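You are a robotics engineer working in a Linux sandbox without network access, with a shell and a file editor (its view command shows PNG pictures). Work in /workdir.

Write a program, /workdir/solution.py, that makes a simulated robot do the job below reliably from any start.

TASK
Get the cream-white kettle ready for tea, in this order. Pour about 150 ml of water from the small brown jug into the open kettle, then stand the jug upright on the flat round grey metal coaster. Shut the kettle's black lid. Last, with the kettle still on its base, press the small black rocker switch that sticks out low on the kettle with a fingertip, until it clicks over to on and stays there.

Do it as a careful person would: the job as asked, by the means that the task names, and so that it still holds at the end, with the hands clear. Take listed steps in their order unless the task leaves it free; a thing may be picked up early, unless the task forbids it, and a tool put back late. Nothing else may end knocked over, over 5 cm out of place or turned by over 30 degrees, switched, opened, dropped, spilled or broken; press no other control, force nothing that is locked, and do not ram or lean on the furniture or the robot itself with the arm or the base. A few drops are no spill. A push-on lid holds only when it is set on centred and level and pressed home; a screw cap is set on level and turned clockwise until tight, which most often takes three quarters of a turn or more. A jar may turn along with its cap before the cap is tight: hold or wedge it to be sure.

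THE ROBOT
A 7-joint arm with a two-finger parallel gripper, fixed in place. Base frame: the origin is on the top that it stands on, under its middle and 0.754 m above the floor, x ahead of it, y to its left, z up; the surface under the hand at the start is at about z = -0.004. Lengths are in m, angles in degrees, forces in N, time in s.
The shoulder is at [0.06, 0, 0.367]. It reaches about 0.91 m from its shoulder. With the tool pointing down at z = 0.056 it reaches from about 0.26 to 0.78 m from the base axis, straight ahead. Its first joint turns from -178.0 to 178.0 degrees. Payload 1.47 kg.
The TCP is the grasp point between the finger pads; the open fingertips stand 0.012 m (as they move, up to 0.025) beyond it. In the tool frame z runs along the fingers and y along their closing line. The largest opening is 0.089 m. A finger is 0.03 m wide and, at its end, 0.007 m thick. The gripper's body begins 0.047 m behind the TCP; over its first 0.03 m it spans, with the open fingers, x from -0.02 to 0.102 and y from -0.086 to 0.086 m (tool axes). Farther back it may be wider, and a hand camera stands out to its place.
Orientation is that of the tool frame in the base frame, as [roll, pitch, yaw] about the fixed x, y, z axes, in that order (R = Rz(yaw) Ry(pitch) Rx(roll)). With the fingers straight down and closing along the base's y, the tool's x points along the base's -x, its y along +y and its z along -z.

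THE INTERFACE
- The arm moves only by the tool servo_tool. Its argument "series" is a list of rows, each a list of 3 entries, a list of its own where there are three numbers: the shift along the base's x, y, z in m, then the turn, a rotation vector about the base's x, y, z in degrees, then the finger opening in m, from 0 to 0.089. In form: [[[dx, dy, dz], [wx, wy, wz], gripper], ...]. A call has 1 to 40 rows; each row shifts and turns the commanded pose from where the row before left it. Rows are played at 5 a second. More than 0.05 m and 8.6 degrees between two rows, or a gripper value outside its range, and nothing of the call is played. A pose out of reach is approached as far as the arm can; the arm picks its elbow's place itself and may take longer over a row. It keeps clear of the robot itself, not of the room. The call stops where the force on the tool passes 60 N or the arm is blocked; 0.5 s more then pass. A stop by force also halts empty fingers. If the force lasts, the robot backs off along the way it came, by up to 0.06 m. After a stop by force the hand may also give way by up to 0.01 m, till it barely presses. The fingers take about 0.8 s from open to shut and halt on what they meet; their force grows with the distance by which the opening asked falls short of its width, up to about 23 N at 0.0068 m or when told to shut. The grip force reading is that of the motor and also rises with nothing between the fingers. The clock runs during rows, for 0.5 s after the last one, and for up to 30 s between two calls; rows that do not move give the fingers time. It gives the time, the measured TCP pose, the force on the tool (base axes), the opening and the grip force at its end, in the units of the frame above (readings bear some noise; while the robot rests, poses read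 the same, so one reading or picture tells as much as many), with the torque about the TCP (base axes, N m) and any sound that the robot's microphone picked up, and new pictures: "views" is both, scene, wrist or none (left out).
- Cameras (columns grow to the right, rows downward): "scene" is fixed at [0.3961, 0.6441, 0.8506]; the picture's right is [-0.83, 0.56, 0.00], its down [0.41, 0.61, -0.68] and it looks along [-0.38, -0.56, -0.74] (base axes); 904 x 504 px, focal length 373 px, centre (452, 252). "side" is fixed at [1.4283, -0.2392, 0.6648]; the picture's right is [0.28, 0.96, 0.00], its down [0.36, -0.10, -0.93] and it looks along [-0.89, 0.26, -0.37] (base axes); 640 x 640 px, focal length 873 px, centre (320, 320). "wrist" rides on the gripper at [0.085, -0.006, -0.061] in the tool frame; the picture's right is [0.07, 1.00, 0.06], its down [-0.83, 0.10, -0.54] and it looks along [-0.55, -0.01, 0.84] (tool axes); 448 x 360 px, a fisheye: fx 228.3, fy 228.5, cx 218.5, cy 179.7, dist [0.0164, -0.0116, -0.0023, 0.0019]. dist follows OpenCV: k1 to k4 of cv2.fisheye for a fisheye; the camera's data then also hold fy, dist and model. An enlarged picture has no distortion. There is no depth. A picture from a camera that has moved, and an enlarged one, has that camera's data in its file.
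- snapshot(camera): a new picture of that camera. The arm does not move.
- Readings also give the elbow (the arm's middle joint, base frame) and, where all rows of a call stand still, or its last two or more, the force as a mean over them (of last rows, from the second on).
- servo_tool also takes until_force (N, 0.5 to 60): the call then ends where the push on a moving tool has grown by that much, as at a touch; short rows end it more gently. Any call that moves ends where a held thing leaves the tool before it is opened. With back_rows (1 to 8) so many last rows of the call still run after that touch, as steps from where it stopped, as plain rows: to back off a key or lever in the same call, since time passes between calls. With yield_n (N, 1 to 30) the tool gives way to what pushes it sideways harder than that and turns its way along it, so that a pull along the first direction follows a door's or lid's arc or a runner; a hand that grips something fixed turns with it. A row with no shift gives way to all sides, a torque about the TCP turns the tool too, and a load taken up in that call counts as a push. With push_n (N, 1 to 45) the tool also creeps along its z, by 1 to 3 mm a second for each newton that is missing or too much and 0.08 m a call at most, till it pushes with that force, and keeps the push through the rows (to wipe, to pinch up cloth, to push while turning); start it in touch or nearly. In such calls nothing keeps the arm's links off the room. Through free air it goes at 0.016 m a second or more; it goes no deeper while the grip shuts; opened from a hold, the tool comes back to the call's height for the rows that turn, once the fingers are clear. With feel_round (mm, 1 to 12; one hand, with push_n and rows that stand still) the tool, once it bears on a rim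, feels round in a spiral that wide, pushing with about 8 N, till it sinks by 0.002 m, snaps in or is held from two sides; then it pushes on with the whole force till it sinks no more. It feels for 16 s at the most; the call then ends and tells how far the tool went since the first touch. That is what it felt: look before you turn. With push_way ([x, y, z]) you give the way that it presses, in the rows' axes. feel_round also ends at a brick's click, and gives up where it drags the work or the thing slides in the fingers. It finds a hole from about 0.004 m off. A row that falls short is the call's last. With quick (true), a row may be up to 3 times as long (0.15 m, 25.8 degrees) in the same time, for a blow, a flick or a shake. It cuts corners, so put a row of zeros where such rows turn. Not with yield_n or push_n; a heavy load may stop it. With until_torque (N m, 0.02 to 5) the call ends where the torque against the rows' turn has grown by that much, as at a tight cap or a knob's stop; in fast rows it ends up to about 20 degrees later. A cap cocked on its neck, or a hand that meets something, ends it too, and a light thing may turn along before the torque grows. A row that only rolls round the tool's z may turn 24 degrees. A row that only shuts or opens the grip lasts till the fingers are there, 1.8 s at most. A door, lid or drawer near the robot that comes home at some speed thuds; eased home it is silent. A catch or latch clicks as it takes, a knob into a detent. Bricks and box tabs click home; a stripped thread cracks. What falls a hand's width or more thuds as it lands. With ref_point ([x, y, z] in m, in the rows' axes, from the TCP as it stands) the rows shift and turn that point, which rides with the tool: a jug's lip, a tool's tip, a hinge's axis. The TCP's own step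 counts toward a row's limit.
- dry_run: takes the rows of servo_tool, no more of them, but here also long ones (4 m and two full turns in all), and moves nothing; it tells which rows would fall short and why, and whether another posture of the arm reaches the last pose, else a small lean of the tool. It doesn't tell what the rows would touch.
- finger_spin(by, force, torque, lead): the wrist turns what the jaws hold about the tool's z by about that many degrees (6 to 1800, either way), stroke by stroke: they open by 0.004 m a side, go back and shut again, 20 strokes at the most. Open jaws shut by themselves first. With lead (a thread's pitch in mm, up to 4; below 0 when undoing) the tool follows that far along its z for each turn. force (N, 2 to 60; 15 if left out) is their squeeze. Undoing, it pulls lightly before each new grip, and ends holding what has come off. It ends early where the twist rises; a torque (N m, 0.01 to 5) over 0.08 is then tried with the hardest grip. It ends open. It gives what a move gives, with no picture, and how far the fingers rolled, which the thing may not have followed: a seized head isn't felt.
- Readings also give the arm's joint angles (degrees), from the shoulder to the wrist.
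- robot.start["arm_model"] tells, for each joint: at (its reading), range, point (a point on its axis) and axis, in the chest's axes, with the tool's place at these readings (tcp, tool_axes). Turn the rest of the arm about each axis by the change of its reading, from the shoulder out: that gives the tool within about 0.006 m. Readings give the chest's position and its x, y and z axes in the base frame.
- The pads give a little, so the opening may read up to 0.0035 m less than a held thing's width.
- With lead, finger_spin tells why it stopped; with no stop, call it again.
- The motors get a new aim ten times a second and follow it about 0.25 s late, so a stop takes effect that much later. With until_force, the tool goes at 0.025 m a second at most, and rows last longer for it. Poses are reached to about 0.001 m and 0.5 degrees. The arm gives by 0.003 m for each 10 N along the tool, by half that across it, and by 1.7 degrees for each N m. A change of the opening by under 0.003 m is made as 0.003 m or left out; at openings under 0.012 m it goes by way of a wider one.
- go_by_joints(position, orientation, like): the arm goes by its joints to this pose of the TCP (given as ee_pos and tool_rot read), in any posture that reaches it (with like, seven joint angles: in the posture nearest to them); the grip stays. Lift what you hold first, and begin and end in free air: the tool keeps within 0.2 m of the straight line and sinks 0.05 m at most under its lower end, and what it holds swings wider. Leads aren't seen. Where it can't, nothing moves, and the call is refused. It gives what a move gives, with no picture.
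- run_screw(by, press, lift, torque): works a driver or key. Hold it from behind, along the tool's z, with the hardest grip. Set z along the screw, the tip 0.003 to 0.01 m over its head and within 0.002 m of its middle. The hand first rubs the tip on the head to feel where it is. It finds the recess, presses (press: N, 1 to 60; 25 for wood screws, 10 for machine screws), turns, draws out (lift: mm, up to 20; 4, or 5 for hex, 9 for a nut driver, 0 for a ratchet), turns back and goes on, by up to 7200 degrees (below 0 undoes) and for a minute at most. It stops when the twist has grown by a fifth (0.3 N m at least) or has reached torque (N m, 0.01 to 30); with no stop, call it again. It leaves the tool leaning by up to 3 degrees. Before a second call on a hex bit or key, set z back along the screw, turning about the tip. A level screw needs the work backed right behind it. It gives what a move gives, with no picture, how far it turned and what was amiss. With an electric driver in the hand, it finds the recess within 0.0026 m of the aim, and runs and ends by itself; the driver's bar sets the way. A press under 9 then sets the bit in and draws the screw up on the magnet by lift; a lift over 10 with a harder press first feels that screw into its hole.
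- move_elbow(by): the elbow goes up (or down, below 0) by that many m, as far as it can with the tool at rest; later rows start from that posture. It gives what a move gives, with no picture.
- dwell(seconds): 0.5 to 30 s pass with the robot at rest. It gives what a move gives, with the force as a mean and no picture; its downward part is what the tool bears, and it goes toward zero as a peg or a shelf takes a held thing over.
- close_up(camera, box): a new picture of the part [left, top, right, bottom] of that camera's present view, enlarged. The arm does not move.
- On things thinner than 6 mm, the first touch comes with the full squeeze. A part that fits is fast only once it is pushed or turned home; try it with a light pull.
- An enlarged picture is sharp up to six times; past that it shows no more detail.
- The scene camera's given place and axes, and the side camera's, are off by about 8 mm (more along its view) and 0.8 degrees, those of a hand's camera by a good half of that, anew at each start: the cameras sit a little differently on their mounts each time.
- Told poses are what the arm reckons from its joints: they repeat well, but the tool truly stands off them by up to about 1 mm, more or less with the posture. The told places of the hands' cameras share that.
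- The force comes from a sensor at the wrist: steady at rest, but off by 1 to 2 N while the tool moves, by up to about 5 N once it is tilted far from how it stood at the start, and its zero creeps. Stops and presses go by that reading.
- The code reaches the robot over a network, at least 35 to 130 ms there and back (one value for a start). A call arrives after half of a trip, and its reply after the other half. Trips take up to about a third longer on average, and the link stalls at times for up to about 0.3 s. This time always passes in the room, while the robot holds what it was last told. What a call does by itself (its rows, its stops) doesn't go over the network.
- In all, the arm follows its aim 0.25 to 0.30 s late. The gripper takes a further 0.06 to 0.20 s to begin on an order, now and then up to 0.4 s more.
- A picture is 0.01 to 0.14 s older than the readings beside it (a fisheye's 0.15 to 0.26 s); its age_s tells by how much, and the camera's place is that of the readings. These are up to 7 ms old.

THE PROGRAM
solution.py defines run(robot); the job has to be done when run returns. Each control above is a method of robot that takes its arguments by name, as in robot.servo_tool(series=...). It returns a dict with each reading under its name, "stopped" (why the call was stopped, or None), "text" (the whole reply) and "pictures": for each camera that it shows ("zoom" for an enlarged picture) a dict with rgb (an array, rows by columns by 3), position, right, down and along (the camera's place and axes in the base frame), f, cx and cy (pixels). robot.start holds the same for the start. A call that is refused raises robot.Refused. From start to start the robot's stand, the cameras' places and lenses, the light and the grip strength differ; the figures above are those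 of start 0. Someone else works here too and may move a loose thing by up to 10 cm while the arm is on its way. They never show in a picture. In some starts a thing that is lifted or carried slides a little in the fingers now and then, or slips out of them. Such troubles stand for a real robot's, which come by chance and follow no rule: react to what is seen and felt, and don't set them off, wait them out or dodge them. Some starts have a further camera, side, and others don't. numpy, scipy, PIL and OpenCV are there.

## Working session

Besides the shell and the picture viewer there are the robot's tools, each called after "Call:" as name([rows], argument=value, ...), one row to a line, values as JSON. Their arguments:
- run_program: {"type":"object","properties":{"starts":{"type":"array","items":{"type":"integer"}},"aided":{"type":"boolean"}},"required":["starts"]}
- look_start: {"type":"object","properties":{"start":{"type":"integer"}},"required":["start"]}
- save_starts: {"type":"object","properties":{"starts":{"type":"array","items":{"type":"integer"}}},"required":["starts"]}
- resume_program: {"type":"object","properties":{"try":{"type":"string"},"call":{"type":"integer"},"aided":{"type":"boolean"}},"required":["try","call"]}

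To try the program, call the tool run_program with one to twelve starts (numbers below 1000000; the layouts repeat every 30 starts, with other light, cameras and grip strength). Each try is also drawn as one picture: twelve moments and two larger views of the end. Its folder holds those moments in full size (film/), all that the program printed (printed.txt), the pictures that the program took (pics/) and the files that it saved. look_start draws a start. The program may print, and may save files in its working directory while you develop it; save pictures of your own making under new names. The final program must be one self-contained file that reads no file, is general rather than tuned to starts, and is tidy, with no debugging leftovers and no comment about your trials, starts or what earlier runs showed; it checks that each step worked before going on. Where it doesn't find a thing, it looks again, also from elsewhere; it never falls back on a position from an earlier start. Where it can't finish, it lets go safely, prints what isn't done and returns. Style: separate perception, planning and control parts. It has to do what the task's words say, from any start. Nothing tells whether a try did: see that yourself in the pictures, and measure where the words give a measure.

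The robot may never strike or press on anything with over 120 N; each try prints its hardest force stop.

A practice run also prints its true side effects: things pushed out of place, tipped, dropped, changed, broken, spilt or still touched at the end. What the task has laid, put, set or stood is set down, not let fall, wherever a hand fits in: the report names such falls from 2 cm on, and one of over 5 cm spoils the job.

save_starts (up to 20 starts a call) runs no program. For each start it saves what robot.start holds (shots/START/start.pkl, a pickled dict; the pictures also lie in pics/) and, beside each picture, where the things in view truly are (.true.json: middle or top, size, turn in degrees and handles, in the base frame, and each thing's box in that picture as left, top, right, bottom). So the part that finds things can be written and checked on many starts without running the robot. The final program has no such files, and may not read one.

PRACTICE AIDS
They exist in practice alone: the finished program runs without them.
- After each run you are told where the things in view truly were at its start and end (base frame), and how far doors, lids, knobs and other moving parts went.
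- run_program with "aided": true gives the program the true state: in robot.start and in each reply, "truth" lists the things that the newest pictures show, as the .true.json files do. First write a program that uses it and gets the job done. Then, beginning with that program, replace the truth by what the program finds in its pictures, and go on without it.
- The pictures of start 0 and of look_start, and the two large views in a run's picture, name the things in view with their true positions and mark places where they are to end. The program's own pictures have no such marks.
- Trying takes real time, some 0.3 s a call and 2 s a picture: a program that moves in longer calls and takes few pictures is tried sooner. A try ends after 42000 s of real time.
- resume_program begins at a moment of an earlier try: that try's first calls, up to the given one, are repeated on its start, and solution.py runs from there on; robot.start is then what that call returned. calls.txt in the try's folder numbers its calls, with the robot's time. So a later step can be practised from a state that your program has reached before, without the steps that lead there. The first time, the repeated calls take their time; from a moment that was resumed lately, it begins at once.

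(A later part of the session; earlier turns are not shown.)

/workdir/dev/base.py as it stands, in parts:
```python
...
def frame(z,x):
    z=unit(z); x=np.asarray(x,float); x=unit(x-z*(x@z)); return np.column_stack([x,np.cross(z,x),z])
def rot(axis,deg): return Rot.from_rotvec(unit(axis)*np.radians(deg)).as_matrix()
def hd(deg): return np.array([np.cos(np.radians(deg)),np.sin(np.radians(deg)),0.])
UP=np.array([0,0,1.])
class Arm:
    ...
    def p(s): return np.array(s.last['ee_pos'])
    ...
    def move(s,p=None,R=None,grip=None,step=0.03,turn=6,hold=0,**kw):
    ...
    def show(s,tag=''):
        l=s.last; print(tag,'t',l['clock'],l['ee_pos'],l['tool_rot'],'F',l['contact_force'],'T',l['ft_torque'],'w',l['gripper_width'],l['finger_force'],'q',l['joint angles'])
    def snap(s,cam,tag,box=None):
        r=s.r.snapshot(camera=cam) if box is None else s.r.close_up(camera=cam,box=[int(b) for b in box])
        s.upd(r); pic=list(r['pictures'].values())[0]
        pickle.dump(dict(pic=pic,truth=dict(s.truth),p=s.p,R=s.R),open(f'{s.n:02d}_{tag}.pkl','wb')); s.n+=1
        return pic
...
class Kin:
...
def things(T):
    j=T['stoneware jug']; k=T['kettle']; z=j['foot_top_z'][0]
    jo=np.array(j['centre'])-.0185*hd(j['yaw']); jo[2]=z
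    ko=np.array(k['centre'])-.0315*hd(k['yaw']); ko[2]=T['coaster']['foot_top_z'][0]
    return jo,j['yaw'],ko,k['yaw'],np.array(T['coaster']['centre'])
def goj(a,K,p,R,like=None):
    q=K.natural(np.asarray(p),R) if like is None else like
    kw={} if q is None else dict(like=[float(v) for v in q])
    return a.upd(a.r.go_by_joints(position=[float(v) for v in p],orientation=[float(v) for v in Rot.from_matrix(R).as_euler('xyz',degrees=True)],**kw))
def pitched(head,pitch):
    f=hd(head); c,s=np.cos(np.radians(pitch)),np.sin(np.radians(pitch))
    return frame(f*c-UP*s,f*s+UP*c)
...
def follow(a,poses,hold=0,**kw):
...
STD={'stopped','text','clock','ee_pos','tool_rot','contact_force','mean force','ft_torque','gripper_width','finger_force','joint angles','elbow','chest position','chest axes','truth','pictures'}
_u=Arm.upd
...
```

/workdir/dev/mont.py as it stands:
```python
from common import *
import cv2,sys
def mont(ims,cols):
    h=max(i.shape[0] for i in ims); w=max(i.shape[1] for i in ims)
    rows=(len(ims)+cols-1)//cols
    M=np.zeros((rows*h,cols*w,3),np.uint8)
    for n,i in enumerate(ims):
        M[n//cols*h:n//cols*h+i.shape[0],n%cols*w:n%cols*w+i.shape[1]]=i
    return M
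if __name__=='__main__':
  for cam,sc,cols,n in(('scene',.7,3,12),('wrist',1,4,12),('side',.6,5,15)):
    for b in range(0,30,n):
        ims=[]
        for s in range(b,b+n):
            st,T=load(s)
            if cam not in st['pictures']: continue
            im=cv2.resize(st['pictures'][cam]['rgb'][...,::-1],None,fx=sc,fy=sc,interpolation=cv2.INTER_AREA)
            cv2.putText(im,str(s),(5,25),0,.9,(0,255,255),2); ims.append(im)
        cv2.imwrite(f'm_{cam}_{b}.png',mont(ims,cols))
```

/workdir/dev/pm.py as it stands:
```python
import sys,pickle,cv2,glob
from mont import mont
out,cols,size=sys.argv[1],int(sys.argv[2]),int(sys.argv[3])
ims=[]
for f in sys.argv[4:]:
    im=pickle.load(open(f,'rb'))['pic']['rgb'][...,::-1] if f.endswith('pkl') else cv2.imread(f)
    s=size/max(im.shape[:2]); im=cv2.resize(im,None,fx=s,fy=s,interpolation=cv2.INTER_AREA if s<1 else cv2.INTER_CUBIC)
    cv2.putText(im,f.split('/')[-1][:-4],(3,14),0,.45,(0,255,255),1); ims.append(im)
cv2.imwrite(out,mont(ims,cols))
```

View /workdir/dev/v.png

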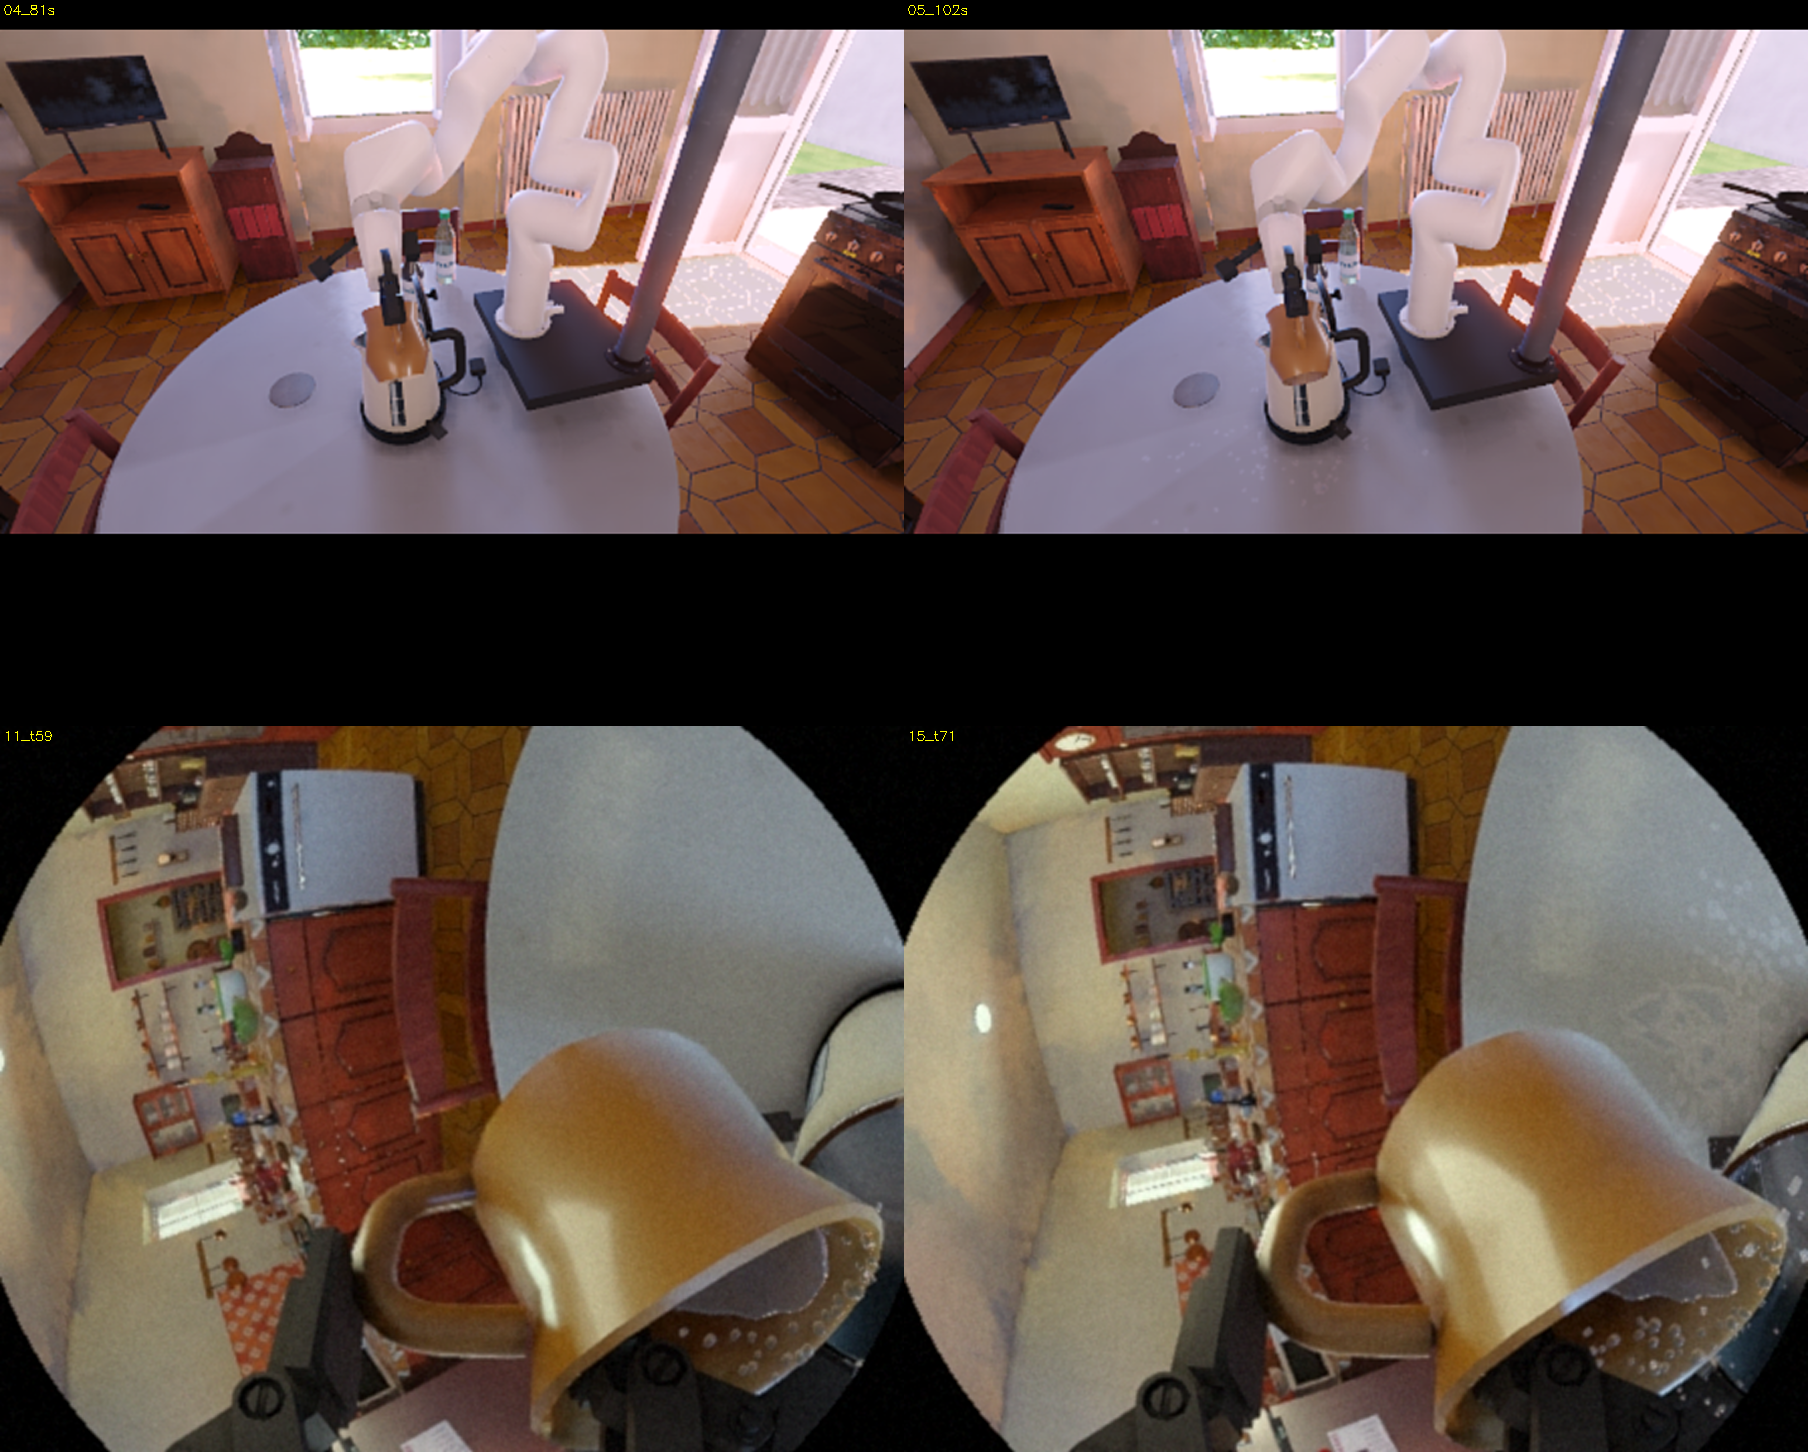

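```bash
cd /workdir; cat >> dev/base.py <<'E'
def upd(s,r):
    ex={k:str(v)[:60] for k,v in r.items() if k not in STD and not k.startswith('joints allow') and k!='taken'}
    if ex: print('EXTRA',r.get('clock'),ex)
    s.log.append({k:v for k,v in r.items() if k not in('pictures','text')})
    return _u(s,r)
Arm.upd=upd
CAM=np.array([.088,0,-.062])
E
cat dev/base.py > solution.py; cat > dev/aid1.py <<'E'
def run(robot):
    a=Arm(robot)
    try: job(robot,a)
    finally: pickle.dump((robot.start,a.log),open('log.pk','wb')); print('.'*1500)
def job(robot,a):
    K=Kin(robot.start); rng=np.random.default_rng(int(abs(a.p[0])*1e4))
    def jj(tag):
        j=a.truth['stoneware jug']; print(tag,a.last['clock'],'inhand',((j['centre']-a.p)@a.R).round(4),j['yaw'],j['tilt'],a.last['gripper_width'],a.last['contact_force'])
    def view(c,head,pitch,tag,joints=False):
        R=pitched(head,pitch); p=c-R@CAM
        goj(a,K,p,R) if joints else a.move(p,R)
        a.snap('wrist',tag); return things(a.truth)
    def weigh(tag):
        r=a.upd(robot.dwell(seconds=3)); print('W',tag,r['clock'],r['mean force'],r['ft_torque'])
    jo,jy,ko,ky,co=things(a.truth)
    az=np.degrees(np.arctan2(jo[1],jo[0]-.06))
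    jo,jy,ko,ky,co=view(jo+UP*.55,az,70,'survey',True)
    F=hd(ky+180); L=np.cross(UP,F)
    jo,jy,ko,ky,co=view(ko+F*.07+UP*.47,ky+180,90,'kettle')
    a.move([co[0],co[1],.4])
    jo,jy,ko,ky,co=view(co+F*.06+UP*.33,ky+180,90,'coaster')
    jo,jy,ko,ky,co=view(jo+UP*.36,ky+180,75,'jug0')
    jo,jy,ko,ky,co=view(jo-hd(jy)*.07+UP*.25,jy+180,90,'jug1')
    jo,jy,ko,ky,co=view(jo-hd(jy-90)*.05+UP*.28,jy-90,65,'jug2')
    for i in range(3):
        R=frame(-UP,hd(jy-90)); g=jo+hd(jy)*.059+UP*.088
        a.move(g+UP*.07,R,grip=.07); a.snap('wrist','pre'); j0=jo
        jo,jy,ko,ky,co=things(a.truth)
        if np.linalg.norm(jo-j0)<.003: break
        print('MOVED')
    a.move(g,step=.01,until_force=8); a.snap('wrist','at'); weigh('empty')
    a.upd(robot.servo_tool(series=[[[0,0,0],[0,0,0],0.]]*3)); a.grip=0; a.snap('wrist','shut'); jj('shut')
    a.move(g+UP*.015,step=.005); weigh('full'); a.snap('wrist','lift'); jj('lift')
    a.move(g+UP*.24,step=.015); a.snap('wrist','up'); jj('up')
    if a.last['gripper_width']<.03: return
    F=hd(ky+180); L=np.cross(UP,F)
    def pour(t):
        h=np.interp(t,[0,30,50,60,75,90],[.135,.11,.072,.058,.038,.03])
        lip=ko+UP*(.213+h)+L*.008+F*.01
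        Rt=rot(F,t)
        return lip+Rt@(L*.104-UP*.023),Rt@frame(-UP,F)
    a.move(pour(0)[0]+F*.07,pour(0)[1],step=.012,turn=4)
    a.move(*pour(0),step=.012,turn=4); a.snap('wrist','t0'); jj('t0')
    if a.last['gripper_width']<.03: return
    follow(a,[pour(x) for x in np.arange(3,43,3)]); weigh('before'); a.snap('wrist','t42'); jj('t42')
    th=rng.uniform(72,84); print('TILT',th)
    follow(a,[pour(x) for x in np.linspace(42,th,9)[1:]]+[pour(th)]*10+[pour(x) for x in np.linspace(th,42,9)[1:]])
    print('took',a.last['clock']); weigh('after'); a.snap('wrist','u42'); jj('u42')
    follow(a,[pour(x) for x in np.arange(39,-1,-3)]); a.snap('wrist','u0'); jj('u0')
    a.move(a.p+F*.2,step=.015)
    d=co+L*.059+UP*.09
    a.move([d[0],d[1],a.p[2]],step=.015); a.snap('wrist','c1'); jj('c1'); co=things(a.truth)[4]; d=co+L*.059+UP*.09
    a.move(d+UP*.1,step=.015); a.snap('wrist','c2'); jj('c2');co=things(a.truth)[4]; d=co+L*.059+UP*.09
    a.move(d+UP*.025,step=.015); a.snap('wrist','c3'); jj('c3'); weigh('rest')
    a.move(d-UP*.01,step=.003,until_force=4)
    a.move(grip=.07,hold=3); weigh('empty2'); a.move(d+UP*.07); a.snap('wrist','post')
    jo,jy,ko,ky,co=things(a.truth)
    view(jo+UP*.27+L*.06,ky+180,85,'post1')
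    view(jo+UP*.27-L*.06,ky+180,85,'post2')
    a.move(a.p+UP*.2,grip=0)
    R=frame(-UP,F); H=ko-F*.0615+UP*.215
    def lid(t):
        c,s=np.cos(np.radians(t)),np.sin(np.radians(t))
        return H+(F*c+UP*s)*.068+(UP*c-F*s)*.027-F*.015+UP*(.025-.007),R
    a.move(lid(82)[0]-F*.015+UP*.09,R); a.snap('wrist','lid0')
    a.move(lid(82)[0]-F*.015,step=.01,until_force=6)
    t0=82
    for t in (75,65,55,45):
        follow(a,[lid(x) for x in np.linspace(t0,t,4)[1:]],until_force=12); t0=t; a.snap('wrist',f'lid{t}'); print('lid',t,a.last['contact_force'],a.truth['kettle lid']['now'])
    kn=H+F*.074+UP*(.0275+.025)
    a.move(kn+UP*.1); a.snap('wrist','lidd')
    a.move(kn+UP*.02,until_force=10)
    for f in (3,10,20,30,45):
        r=a.move(a.p-UP*.04,step=.002,until_force=f); print('press',f,(a.p-kn).round(4))
        if 'heard' in r: break
    a.move(a.p+UP*.07); a.snap('wrist','lidq'); print(a.truth['kettle lid']['now'])
    sw=np.array(a.truth['kettle switch']['handles'][0]); out=hd(ky-60)
    R=frame(-UP-out*.15,np.cross(out,UP))
    a.move(sw+UP*.3+out*.04,R); a.snap('wrist','sw0')
    a.move(sw+UP*.08+out*.012,step=.02); a.snap('wrist','sw1'); a.show()
    a.move(sw+UP*.04+out*.002,step=.02)
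    a.move(sw+UP*.01+out*.002,step=.002,until_force=2); print('touch',(a.p-sw).round(4))
    a.move(sw+UP*.015+out*.002,step=.002,until_force=15); print('press',(a.p-sw).round(4))
    a.move(sw+UP*.08+out*.012); a.snap('wrist','sw3'); a.move(sw+UP*.3+out*.04)
E
cat dev/aid1.py >> solution.py
```

```text
(no output)
```

Call:
run_program(starts=[0,1,2,6,8,9,11,26], aided=true)

```text
start 0: the program ran to its end; ended at 130 s after 82 calls; force stops 0; side effects: none; picture: runs/007_start0/film.png
truly, at the start (base frame, m): stoneware jug middle [0.536, 0.195, 0.052], turned 175.0 degrees; kettle middle [0.322, 0.132, 0.11], turned 175.0 degrees; coaster middle [0.563, -0.029, -0.002], turned -172.0 degrees; kettle lid middle [0.299, 0.133, 0.269], turned to 81.8 degrees (shut 0.0, open 82.0); kettle switch middle [0.307, 0.23, 0.035], turned to 0.0 degrees (shut 0.0, open 14.0); vinegar bottle cap middle [0.163, -0.186, 0.19], turned 142.0 degrees; mint cordial bottle cap middle [0.088, -0.325, 0.225], turned 122.0 degrees
truly, at the end (base frame, m): stoneware jug middle [0.567, -0.011, 0.055], turned 85.0 degrees; kettle middle [0.322, 0.132, 0.11], turned 175.0 degrees; coaster middle [0.563, -0.029, -0.002], turned -172.0 degrees; kettle lid middle [0.349, 0.128, 0.211], turned to -0.0 degrees (shut 0.0, open 82.0); kettle switch middle [0.307, 0.229, 0.025], turned to 14.0 degrees (shut 0.0, open 14.0); kettle base middle [0.35, 0.124, 0.008], turned 174.0 degrees; kettle base cord middle [0.239, 0.041, 0.006]; kettle base plug middle [0.138, 0.042, 0.017], turned -176.0 degrees
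truly, parts that move: kettle lid turns from 0 (shut) to 82 (open) degrees: 81.8 at the start, -0 to 81.8 on the way, -0 at the end; kettle switch turns from 0 (shut) to 14 (open) degrees: 0 at the start, 0 to 14 on the way, 14 at the end
e c'}
STOP stopped in row 11: the force on the tool changed by as much as was asked; the commanded pose now lies on the row's line, as far along as the tool got
press 3 [0.0002 0.0008 0.0038]
EXTRA 114.8 {'heard': 'click', 'stopped in row 5': 'the force on the tool changed by as much as was asked; the c'}
STOP stopped in row 5: the force on the tool changed by as much as was asked; the commanded pose now lies on the row's line, as far along as the tool got
press 10 [0.0011 0.0005 0.0018]
-0.0
 t 121.0 [0.3005, 0.2464, 0.1191] [171.4, 0.2, 25.1] F [0.1, 0.6, -0.2] T [-0.1, 0.03, -0.01] w 0.0 17.5 q [-13.9, 11.3, 59.5, 150.0, -34.8, 32.3, 51.2]
EXTRA 125.0 {'stopped in row 11': 'the force on the tool changed by as much as was asked; the c'}
STOP stopped in row 11: the force on the tool changed by as much as was asked; the commanded pose now lies on the row's line, as far along as the tool got
touch [-0.0014  0.0016  0.0229]
EXTRA 126.4 {'heard': 'click'}
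press [-0.0009  0.0021  0.0139]
............................................................................................................................................................................................................................................................................................................................................................................................................................................................................................................................................................................................................................................................................................................................................................................................................................................................................................................................................................................................................................................................................................................................................................................................................................................................................................................................................................................................................................................................................................................................................................

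start 1: the program ran to its end; ended at 160 s after 86 calls; force stops 0; side effects: none; picture: runs/007_start1/film.png
truly, at the start (base frame, m): stoneware jug middle [0.245, -0.434, 0.052], turned 117.0 degrees; kettle middle [0.038, -0.317, 0.111], turned 134.0 degrees; coaster middle [0.095, -0.588, -0.001], turned 122.0 degrees; kettle lid middle [0.023, -0.302, 0.269], turned to 81.8 degrees (shut 0.0, open 82.0); kettle switch middle [0.091, -0.233, 0.035], turned to 0.0 degrees (shut 0.0, open 14.0); vinegar bottle cap middle [-0.284, -0.433, 0.191], turned 120.0 degrees; mint cordial bottle cap middle [-0.427, -0.438, 0.226], turned 132.0 degrees; vinegar bottle middle [-0.284, -0.433, 0.096], turned 120.0 degrees
truly, at the end (base frame, m): stoneware jug middle [0.109, -0.577, 0.056], turned 44.0 degrees; kettle middle [0.038, -0.317, 0.111], turned 134.0 degrees; coaster middle [0.095, -0.589, -0.001], turned 121.0 degrees; kettle lid middle [0.057, -0.338, 0.212], turned to -0.0 degrees (shut 0.0, open 82.0); kettle switch middle [0.092, -0.233, 0.035], turned to 0.0 degrees (shut 0.0, open 14.0); kettle base middle [0.065, -0.339, 0.009], turned 132.0 degrees; kettle base plug middle [-0.129, -0.219, 0.018], turned 120.0 degrees; kettle base cord middle [-0.062, -0.314, 0.007]
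truly, parts that move: kettle lid turns from 0 (shut) to 82 (open) degrees: 81.8 at the start, -0 to 81.8 on the way, -0 at the end; kettle switch turns from 0 (shut) to 14 (open) degrees: 0 at the start, 0 to 0 on the way, 0 at the end
se now lies on the row's line, as far along as the tool got
press 10 [-0.0003 -0.0013  0.0026]
EXTRA 116.0 {'heard': 'click', 'stopped in row 9': 'the force on the tool changed by as much as was asked; the c'}
STOP stopped in row 9: the force on the tool changed by as much as was asked; the commanded pose now lies on the row's line, as far along as the tool got
press 20 [ 0.0002 -0.0014 -0.001 ]
-0.0
EXTRA 121.5 {'out of reach, approached as far as the arm can': "row 8 (row 8: the arm would meet the robot's body; short by "}
 t 121.5 [0.0998, -0.2056, 0.2126] [171.5, 0.3, -16.2] F [0.4, 0.2, 0.2] T [-0.01, 0.04, -0.01] w 0.0 22.6 q [-90.4, -64.0, 24.3, 181.0, 21.4, 55.0, -73.1]
EXTRA 122.4 {'out of reach, approached as far as the arm can': "row 1 (row 1: the arm would meet the robot's body; short by "}
touch [0.0068 0.0224 0.1735]
press [0.0068 0.0224 0.1735]
EXTRA 158.8 {'out of reach, approached as far as the arm can': "row 1 (row 1: the arm would meet the robot's body; short by "}
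............................................................................................................................................................................................................................................................................................................................................................................................................................................................................................................................................................................................................................................................................................................................................................................................................................................................................................................................................................................................................................................................................................................................................................................................................................................................................................................................................................................................................................................................................................................................................................

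start 2: the program ran to its end; ended at 168 s after 86 calls; force stops 0; side effects: none; picture: runs/007_start2/film.png
truly, at the start (base frame, m): stoneware jug middle [0.401, -0.332, 0.047], turned 156.0 degrees; kettle middle [0.147, -0.242, 0.105], turned 138.0 degrees; coaster middle [0.258, -0.49, -0.007], turned 129.0 degrees; kettle lid middle [0.13, -0.228, 0.263], turned to 81.8 degrees (shut 0.0, open 82.0); kettle switch middle [0.193, -0.154, 0.029], turned to 0.0 degrees (shut 0.0, open 14.0)
truly, at the end (base frame, m): stoneware jug middle [0.271, -0.475, 0.051], turned 49.0 degrees; kettle middle [0.147, -0.242, 0.105], turned 138.0 degrees; coaster middle [0.258, -0.49, -0.007], turned 129.0 degrees; kettle lid middle [0.168, -0.261, 0.206], turned to -0.0 degrees (shut 0.0, open 82.0); kettle switch middle [0.193, -0.154, 0.029], turned to 0.0 degrees (shut 0.0, open 14.0); kettle base middle [0.171, -0.268, 0.003], turned 138.0 degrees; kettle base plug middle [-0.041, -0.172, 0.013], turned 124.0 degrees; kettle base cord middle [0.04, -0.261, 0.001]
truly, parts that move: kettle lid turns from 0 (shut) to 82 (open) degrees: 81.8 at the start, -0 to 81.8 on the way, -0 at the end; kettle switch turns from 0 (shut) to 14 (open) degrees: 0 at the start, 0 to 0 on the way, 0 at the end
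ed pose now lies on the row's line, as far along as the tool got
press 3 [0.0002 0.0001 0.0034]
EXTRA 114.2 {'heard': 'click', 'stopped in row 5': 'the force on the tool changed by as much as was asked; the c'}
STOP stopped in row 5: the force on the tool changed by as much as was asked; the commanded pose now lies on the row's line, as far along as the tool got
press 10 [0.0008 0.     0.0017]
-0.0
EXTRA 118.9 {'out of reach, approached as far as the arm can': "row 5 (row 5: the arm would meet the robot's body; short by "}
 t 118.9 [0.2005, -0.1201, 0.2553] [171.7, -0.1, -12.1] F [-0.2, 0.2, 0.6] T [-0.03, -0.02, 0.0] w 0.0 21.7 q [-90.0, -100.9, 49.7, 171.1, 48.7, 98.7, -71.4]
EXTRA 119.8 {'out of reach, approached as far as the arm can': "row 1 (row 1: the arm would meet the robot's body; short by "}
touch [0.0066 0.0282 0.2187]
press [0.0066 0.0282 0.2187]
EXTRA 166.7 {'out of reach, approached as far as the arm can': "row 1 (row 1: the arm would meet the robot's body; short by "}
.........................................................................................................................................................................................................................................................................................................................................................................................................................................................................................................................................................................................................................................................................................................................................................................................................................................................................................................................................................................................................................................................................................................................................................................................................................................................................................................................................................................................................................................................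...................................................................................................

start 6: the program ran to its end; ended at 132 s after 81 calls; force stops 0; side effects: none; picture: runs/007_start6/film.png
truly, at the start (base frame, m): stoneware jug middle [0.549, 0.104, 0.046], turned 171.0 degrees; kettle middle [0.337, 0.058, 0.104], turned 177.0 degrees; coaster middle [0.556, -0.063, -0.008], turned 158.0 degrees; kettle lid middle [0.316, 0.059, 0.263], turned to 81.8 degrees (shut 0.0, open 82.0); kettle switch middle [0.318, 0.156, 0.028], turned to 0.0 degrees (shut 0.0, open 14.0)
truly, at the end (base frame, m): stoneware jug middle [0.558, -0.044, 0.05], turned 87.0 degrees; kettle middle [0.337, 0.058, 0.104], turned 177.0 degrees; coaster middle [0.556, -0.063, -0.008], turned 158.0 degrees; kettle lid middle [0.365, 0.056, 0.205], turned to -0.0 degrees (shut 0.0, open 82.0); kettle switch middle [0.319, 0.155, 0.019], turned to 14.0 degrees (shut 0.0, open 14.0); kettle base middle [0.365, 0.054, 0.002], turned 176.0 degrees; kettle base plug middle [0.17, 0.02, 0.012], turned 165.0 degrees; kettle base cord middle [0.269, -0.01, 0.0]
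truly, parts that move: kettle lid turns from 0 (shut) to 82 (open) degrees: 81.8 at the start, -0 to 81.8 on the way, -0 at the end; kettle switch turns from 0 (shut) to 14 (open) degrees: 0 at the start, 0 to 14 on the way, 14 at the end
 as the tool got
W empty2 87.5 [-0.2, 0.08, -0.04] [-0.01, -0.02, 0.0]
lid 75 [-0.1, -0.1, -0.3] 74.6
lid 65 [-0.4, -0.2, -0.4] 2.6
lid 55 [-0.5, 0.0, -0.1] 2.6
lid 45 [-0.3, 0.0, -0.1] 2.6
EXTRA 116.2 {'heard': 'click', 'stopped in row 13': 'the force on the tool changed by as much as was asked; the c'}
STOP stopped in row 13: the force on the tool changed by as much as was asked; the commanded pose now lies on the row's line, as far along as the tool got
press 3 [ 0.0003  0.0002 -0.0006]
-0.0
 t 122.6 [0.3115, 0.1704, 0.1117] [171.4, 0.0, 26.9] F [-0.1, 0.0, 0.2] T [0.01, -0.01, 0.0] w 0.0 18.1 q [-25.7, 0.5, 61.3, 160.6, -24.2, 22.3, 31.3]
EXTRA 126.8 {'stopped in row 11': 'the force on the tool changed by as much as was asked; the c'}
STOP stopped in row 11: the force on the tool changed by as much as was asked; the commanded pose now lies on the row's line, as far along as the tool got
touch [-0.0013  0.0019  0.024 ]
EXTRA 128.4 {'heard': 'click'}
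press [-0.0007  0.0021  0.0147]
............................................................................................................................................................................................................................................................................................................................................................................................................................................................................................................................................................................................................................................................................................................................................................................................................................................................................................................................................................................................................................................................................................................................................................................................................................................................................................................................................................................................................................................................................................................................................................

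start 8: the program ran to its end; ended at 138 s after 83 calls; force stops 0; side effects: none; picture: runs/007_start8/film.png
truly, at the start (base frame, m): stoneware jug middle [0.582, 0.185, 0.048], turned 168.0 degrees; kettle middle [0.346, 0.127, 0.106], turned -177.0 degrees; coaster middle [0.594, 0.041, -0.006], turned 163.0 degrees; kettle lid middle [0.324, 0.125, 0.265], turned to 82.0 degrees (shut 0.0, open 82.0); kettle switch middle [0.317, 0.222, 0.03], turned to 0.0 degrees (shut 0.0, open 14.0); vinegar bottle cap middle [0.26, -0.191, 0.186], turned 163.0 degrees; mint cordial bottle cap middle [0.185, -0.334, 0.221], turned 97.0 degrees; vinegar bottle middle [0.26, -0.191, 0.091], turned 163.0 degrees; mint cordial bottle middle [0.185, -0.334, 0.109], turned 97.0 degrees
truly, at the end (base frame, m): stoneware jug middle [0.593, 0.06, 0.052], turned 93.0 degrees; kettle middle [0.346, 0.127, 0.106], turned -177.0 degrees; coaster middle [0.594, 0.041, -0.006], turned 163.0 degrees; kettle lid middle [0.374, 0.128, 0.207], turned to -0.0 degrees (shut 0.0, open 82.0); kettle switch middle [0.318, 0.221, 0.021], turned to 14.0 degrees (shut 0.0, open 14.0); kettle base middle [0.379, 0.133, 0.004], turned -180.0 degrees; kettle base cord middle [0.277, 0.046, 0.002]; kettle base plug middle [0.169, 0.046, 0.014], turned -180.0 degrees
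truly, parts that move: kettle lid turns from 0 (shut) to 82 (open) degrees: 82 at the start, -0 to 82 on the way, -0 at the end; kettle switch turns from 0 (shut) to 14 (open) degrees: 0 at the start, 0 to 14 on the way, 14 at the end
e c'}
STOP stopped in row 5: the force on the tool changed by as much as was asked; the commanded pose now lies on the row's line, as far along as the tool got
press 10 [0.0003 0.0009 0.0029]
EXTRA 122.3 {'heard': 'click', 'stopped in row 9': 'the force on the tool changed by as much as was asked; the c'}
STOP stopped in row 9: the force on the tool changed by as much as was asked; the commanded pose now lies on the row's line, as far along as the tool got
press 20 [ 0.001   0.0004 -0.0006]
-0.0
 t 128.7 [0.3096, 0.2356, 0.1143] [171.6, 0.3, 32.5] F [-0.3, -0.4, 0.5] T [0.08, -0.04, 0.0] w 0.0 22.7 q [1.6, 7.9, 42.0, 151.8, -30.4, 27.5, 38.7]
EXTRA 132.7 {'stopped in row 11': 'the force on the tool changed by as much as was asked; the c'}
STOP stopped in row 11: the force on the tool changed by as much as was asked; the commanded pose now lies on the row's line, as far along as the tool got
touch [-0.0012  0.0027  0.0229]
EXTRA 134.2 {'heard': 'click'}
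press [-0.0018  0.0009  0.0146]
............................................................................................................................................................................................................................................................................................................................................................................................................................................................................................................................................................................................................................................................................................................................................................................................................................................................................................................................................................................................................................................................................................................................................................................................................................................................................................................................................................................................................................................................................................................................................................

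start 9: the program ran to its end; ended at 138 s after 83 calls; force stops 0; side effects: none; picture: runs/007_start9/film.png
truly, at the start (base frame, m): stoneware jug middle [0.392, 0.477, 0.049], turned -157.0 degrees; kettle middle [0.257, 0.258, 0.108], turned -144.0 degrees; coaster middle [0.519, 0.32, -0.004], turned -129.0 degrees; kettle lid middle [0.24, 0.244, 0.266], turned to 81.8 degrees (shut 0.0, open 82.0); kettle switch middle [0.181, 0.321, 0.032], turned to 0.0 degrees (shut 0.0, open 14.0); vinegar bottle cap middle [0.388, -0.032, 0.187], turned 130.0 degrees
truly, at the end (base frame, m): stoneware jug middle [0.51, 0.335, 0.053], turned 125.0 degrees; kettle middle [0.257, 0.257, 0.108], turned -144.0 degrees; coaster middle [0.519, 0.32, -0.004], turned -129.0 degrees; kettle lid middle [0.28, 0.273, 0.209], turned to -0.0 degrees (shut 0.0, open 82.0); kettle switch middle [0.182, 0.321, 0.022], turned to 14.0 degrees (shut 0.0, open 14.0); kettle base middle [0.282, 0.271, 0.005], turned -141.0 degrees; kettle base cord middle [0.257, 0.139, 0.004]; kettle base plug middle [0.173, 0.071, 0.015], turned -141.0 degrees
truly, parts that move: kettle lid turns from 0 (shut) to 82 (open) degrees: 81.8 at the start, -0 to 81.8 on the way, -0 at the end; kettle switch turns from 0 (shut) to 14 (open) degrees: 0 at the start, 0 to 14 on the way, 14 at the end
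sked; the c'}
STOP stopped in row 5: the force on the tool changed by as much as was asked; the commanded pose now lies on the row's line, as far along as the tool got
press 10 [-0.0005  0.      0.0021]
EXTRA 121.6 {'heard': 'click', 'stopped in row 9': 'the force on the tool changed by as much as was asked; the c'}
STOP stopped in row 9: the force on the tool changed by as much as was asked; the commanded pose now lies on the row's line, as far along as the tool got
press 20 [-0.0004  0.0004 -0.0016]
-0.0
 t 128.1 [0.1652, 0.3279, 0.1166] [171.5, 0.0, 65.8] F [-0.2, 0.2, 0.0] T [-0.03, -0.03, 0.02] w 0.0 19.9 q [29.4, 7.2, 43.1, 152.3, -30.9, 26.8, 34.9]
EXTRA 133.3 {'heard': 'click', 'stopped in row 16': 'the force on the tool changed by as much as was asked; the c'}
STOP stopped in row 16: the force on the tool changed by as much as was asked; the commanded pose now lies on the row's line, as far along as the tool got
touch [-0.0015  0.0003  0.0128]
press [-0.001   0.0008  0.0149]
.........................................................................................................................................................................................................................................................................................................................................................................................................................................................................................................................................................................................................................................................................................................................................................................................................................................................................................................................................................................................................................................................................................................................................................................................................................................................................................................................................................................................................................................................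...................................................................................................

start 11: the program ran to its end; ended at 134 s after 85 calls; force stops 0; side effects: none; picture: runs/007_start11/film.png
truly, at the start (base frame, m): stoneware jug middle [0.328, -0.004, 0.055], turned -144.0 degrees; kettle middle [0.24, -0.224, 0.114], turned -139.0 degrees; coaster middle [0.481, -0.118, 0.001], turned -119.0 degrees; kettle lid middle [0.223, -0.238, 0.272], turned to 81.7 degrees (shut 0.0, open 82.0); kettle switch middle [0.159, -0.168, 0.037], turned to 0.0 degrees (shut 0.0, open 14.0); mint cordial bottle cap middle [0.336, -0.649, 0.228], turned -113.0 degrees; vinegar bottle cap middle [0.431, -0.514, 0.193], turned -153.0 degrees
truly, at the end (base frame, m): stoneware jug middle [0.469, -0.104, 0.059], turned 131.0 degrees; kettle middle [0.24, -0.224, 0.113], turned -139.0 degrees; coaster middle [0.481, -0.118, 0.001], turned -119.0 degrees; kettle lid middle [0.261, -0.206, 0.214], turned to -0.0 degrees (shut 0.0, open 82.0); kettle switch middle [0.158, -0.167, 0.037], turned to 0.0 degrees (shut 0.0, open 14.0); kettle base middle [0.261, -0.198, 0.011], turned -137.0 degrees; kettle base cord middle [0.239, -0.329, 0.009]; kettle base plug middle [0.146, -0.404, 0.02], turned -147.0 degrees
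truly, parts that move: kettle lid turns from 0 (shut) to 82 (open) degrees: 81.7 at the start, -0 to 81.8 on the way, -0 at the end; kettle switch turns from 0 (shut) to 14 (open) degrees: 0 at the start, 0 to 0 on the way, 0 at the end
 shoulder); '}
 t 123.3 [0.1339, -0.1593, 0.1943] [171.5, -0.1, 70.9] F [-0.1, 0.1, 0.0] T [-0.01, 0.0, 0.0] w 0.0 22.0 q [-27.3, -115.7, -69.9, 181.2, -68.2, 106.9, -96.5]
EXTRA 124.2 {'out of reach, approached as far as the arm can': 'row 1 (row 1: joint 2, 4 at its end (1 is at the shoulder); '}
EXTRA 125.8 {'out of reach, approached as far as the arm can': 'row 5 (row 5: joint 2, 4 at its end (1 is at the shoulder); '}
EXTRA 127.7 {'out of reach, approached as far as the arm can': 'row 6 (row 6: joint 2, 4 at its end (1 is at the shoulder); '}
touch [-0.0155 -0.0006  0.1294]
EXTRA 129.7 {'out of reach, approached as far as the arm can': 'row 7 (row 7: joint 2, 4 at its end (1 is at the shoulder); '}
EXTRA 131.1 {'out of reach, approached as far as the arm can': 'row 4 (row 4: joint 2, 4 at its end (1 is at the shoulder); '}
press [-0.0133 -0.0032  0.1137]
EXTRA 132.0 {'out of reach, approached as far as the arm can': 'row 1 (row 1: joint 2, 4 at its end (1 is at the shoulder); '}
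............................................................................................................................................................................................................................................................................................................................................................................................................................................................................................................................................................................................................................................................................................................................................................................................................................................................................................................................................................................................................................................................................................................................................................................................................................................................................................................................................................................................................................................................................................................................................................

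start 26: the program ran to its end; ended at 161 s after 86 calls; force stops 0; side effects: none; picture: runs/007_start26/film.png
truly, at the start (base frame, m): stoneware jug middle [0.335, 0.032, 0.055], turned -150.0 degrees; kettle middle [0.241, -0.198, 0.113], turned -136.0 degrees; coaster middle [0.49, -0.101, 0.001], turned -123.0 degrees; kettle lid middle [0.226, -0.213, 0.272], turned to 81.8 degrees (shut 0.0, open 82.0); kettle switch middle [0.157, -0.144, 0.037], turned to 0.0 degrees (shut 0.0, open 14.0); vinegar bottle cap middle [0.368, -0.528, 0.193], turned 148.0 degrees
truly, at the end (base frame, m): stoneware jug middle [0.477, -0.087, 0.059], turned 134.0 degrees; kettle middle [0.241, -0.198, 0.113], turned -136.0 degrees; coaster middle [0.49, -0.101, 0.001], turned -123.0 degrees; kettle lid middle [0.262, -0.179, 0.214], turned to -0.0 degrees (shut 0.0, open 82.0); kettle switch middle [0.157, -0.144, 0.037], turned to 0.0 degrees (shut 0.0, open 14.0); kettle base middle [0.265, -0.173, 0.011], turned -135.0 degrees; kettle base cord middle [0.265, -0.334, 0.009]; kettle base plug middle [0.225, -0.427, 0.021], turned -107.0 degrees
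truly, parts that move: kettle lid turns from 0 (shut) to 82 (open) degrees: 81.8 at the start, -0 to 81.8 on the way, -0 at the end; kettle switch turns from 0 (shut) to 14 (open) degrees: 0 at the start, 0 to 0 on the way, 0 at the end
 lies on the row's line, as far along as the tool got
press 3 [ 0.0006 -0.0002  0.0033]
EXTRA 113.5 {'heard': 'click', 'stopped in row 6': 'the force on the tool changed by as much as was asked; the c'}
STOP stopped in row 6: the force on the tool changed by as much as was asked; the commanded pose now lies on the row's line, as far along as the tool got
press 10 [0.0012 0.0006 0.    ]
-0.0
EXTRA 118.6 {'out of reach, approached as far as the arm can': "row 7 (row 7: the arm would meet the robot's body; short by "}
 t 118.6 [0.1283, -0.1363, 0.2309] [171.4, 0.2, 74.1] F [-0.4, -0.1, 0.3] T [0.01, -0.05, 0.01] w 0.0 20.3 q [-25.6, -115.5, -50.0, 180.0, -48.6, 107.0, -99.2]
EXTRA 119.5 {'out of reach, approached as far as the arm can': "row 1 (row 1: the arm would meet the robot's body; short by "}
touch [-0.0246  0.0069  0.1887]
press [-0.0246  0.0069  0.1887]
EXTRA 159.8 {'out of reach, approached as far as the arm can': "row 1 (row 1: the arm would meet the robot's body; short by "}
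............................................................................................................................................................................................................................................................................................................................................................................................................................................................................................................................................................................................................................................................................................................................................................................................................................................................................................................................................................................................................................................................................................................................................................................................................................................................................................................................................................................................................................................................................................................................................................
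```

```bash
cd /workdir; cat > dev/t3.py <<'E'
import re,sys,glob,numpy as np
for d in sorted(glob.glob('/workdir/runs/007_*')):
    t=open(d+'/printed.txt').read()
    W={m[0]:(float(m[1]),eval(m[2])[2]) for m in re.findall(r'W (\w+) ([\d.]+) (\[.*?\])',t)}
    th=float(re.search(r'TILT ([\d.]+)',t)[1])
    print(d[-8:],'th %.1f full %.2f rest %.2f poured %.2f (%.1fs) / %.2f'%(th,W['empty'][1]-W['full'][1],W['empty2'][1]-W['rest'][1],W['after'][1]-W['before'][1],W['after'][0]-W['before'][0],W['empty'][1]-W['full'][1]-W['empty2'][1]+W['rest'][1]),'MOVED' in t, re.findall(r'lid \d+ \[.*\] ([-\d.]+)',t))
    ih=re.findall(r'(\w+) [\d.]+ inhand \[(.*?)\] (\S+) (\S+) (\S+)',t)
    X=np.array([[float(v) for v in i[1].split()] for i in ih]); print('   ',X[0],abs(X-X[0]).max(0),[i[3] for i in ih],set(i[4] for i in ih))
    print('   ',[l[:70] for l in t.split('\n') if l.startswith('EXTRA') and float(l.split()[1])<110])
E
python3 dev/t3.py;  python3 dev/pm.py dev/v.png 5 380 runs/007_start{26,9}/{00,01,02,03,04,05,06,18,19,20}_*.pkl
```

```text
7_start0 th 74.5 full 7.02 rest 5.90 poured 0.99 (9.4s) / 1.12 False ['3.1', '2.9', '2.9', '2.9']
    [0.0001 0.0399 0.0322] [0.0008 0.0011 0.0005] ['0', '0', '0', '1', '42', '41', '1', '2', '2', '2'] {'0.0493', '0.0497'}
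    ["EXTRA 81.1 {'stopped in row 11': 'the force on the tool changed by as "]
7_start1 th 72.3 full 3.72 rest 2.85 poured 0.78 (9.4s) / 0.87 False ['74.5', '2.9', '2.9', '2.9']
    [-0.      0.0404  0.0324] [0.0007 0.0007 0.0012] ['0', '0', '0', '0', '42', '42', '0', '0', '0', '0'] {'0.0495'}
    ["EXTRA 78.9 {'stopped in row 12': 'the force on the tool changed by as "]
_start11 th 75.7 full 5.80 rest 4.04 poured 1.62 (9.4s) / 1.76 False ['39.2', '2.9', '2.9', '2.9']
    [-0.0002  0.0399  0.0324] [0.0008 0.0011 0.001 ] ['0', '0', '0', '1', '41', '42', '1', '1', '1', '1'] {'0.0496'}
    ["EXTRA 80.8 {'stopped in row 11': 'the force on the tool changed by as "]
7_start2 th 81.9 full 7.30 rest 5.20 poured 1.92 (9.4s) / 2.10 False ['74.0', '2.9', '2.9', '2.9']
    [-0.0005  0.0407  0.0318] [0.0007 0.0016 0.0006] ['0', '0', '0', '0', '42', '43', '0', '0', '0', '0'] {'0.0496'}
    ["EXTRA 81.3 {'stopped in row 11': 'the force on the tool changed by as ", "EXTRA 90.5 {'out of reach, approached as far as the arm can': 'row 3 ("]
_start26 th 82.4 full 4.34 rest 2.77 poured 1.40 (9.5s) / 1.57 False ['33.1', '2.8', '2.8', '2.8']
    [0.0002 0.0397 0.0321] [0.001  0.0008 0.0004] ['0', '0', '0', '0', '42', '42', '1', '1', '1', '1'] {'0.0496'}
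    ["EXTRA 79.4 {'stopped in row 11': 'the force on the tool changed by as "]
7_start6 th 73.2 full 6.10 rest 4.97 poured 0.79 (9.6s) / 1.13 False ['74.6', '2.6', '2.6', '2.6']
    [0.0007 0.0395 0.0317] [0.0011 0.0011 0.0006] ['0', '0', '0', '0', '42', '42', '0', '0', '0', '0'] {'0.0497'}
    ["EXTRA 82.0 {'stopped in row 11': 'the force on the tool changed by as "]
7_start8 th 83.4 full 6.12 rest 4.31 poured 1.62 (9.5s) / 1.81 False ['74.5', '2.9', '2.9', '2.9']
    [0.0002 0.0402 0.032 ] [0.0014 0.0018 0.0012] ['0', '0', '0', '1', '41', '38', '4', '4', '4', '4'] {'0.0492', '0.0496'}
    ["EXTRA 83.8 {'stopped in row 11': 'the force on the tool changed by as "]
7_start9 th 74.9 full 5.52 rest 4.02 poured 1.29 (9.6s) / 1.50 False ['11.7', '2.9', '2.9', '2.9']
    [-0.      0.0413  0.0322] [0.0013 0.0014 0.001 ] ['0', '0', '0', '1', '42', '42', '1', '1', '1', '1'] {'0.0495'}
    ["EXTRA 83.6 {'stopped in row 12': 'the force on the tool changed by as "]
```

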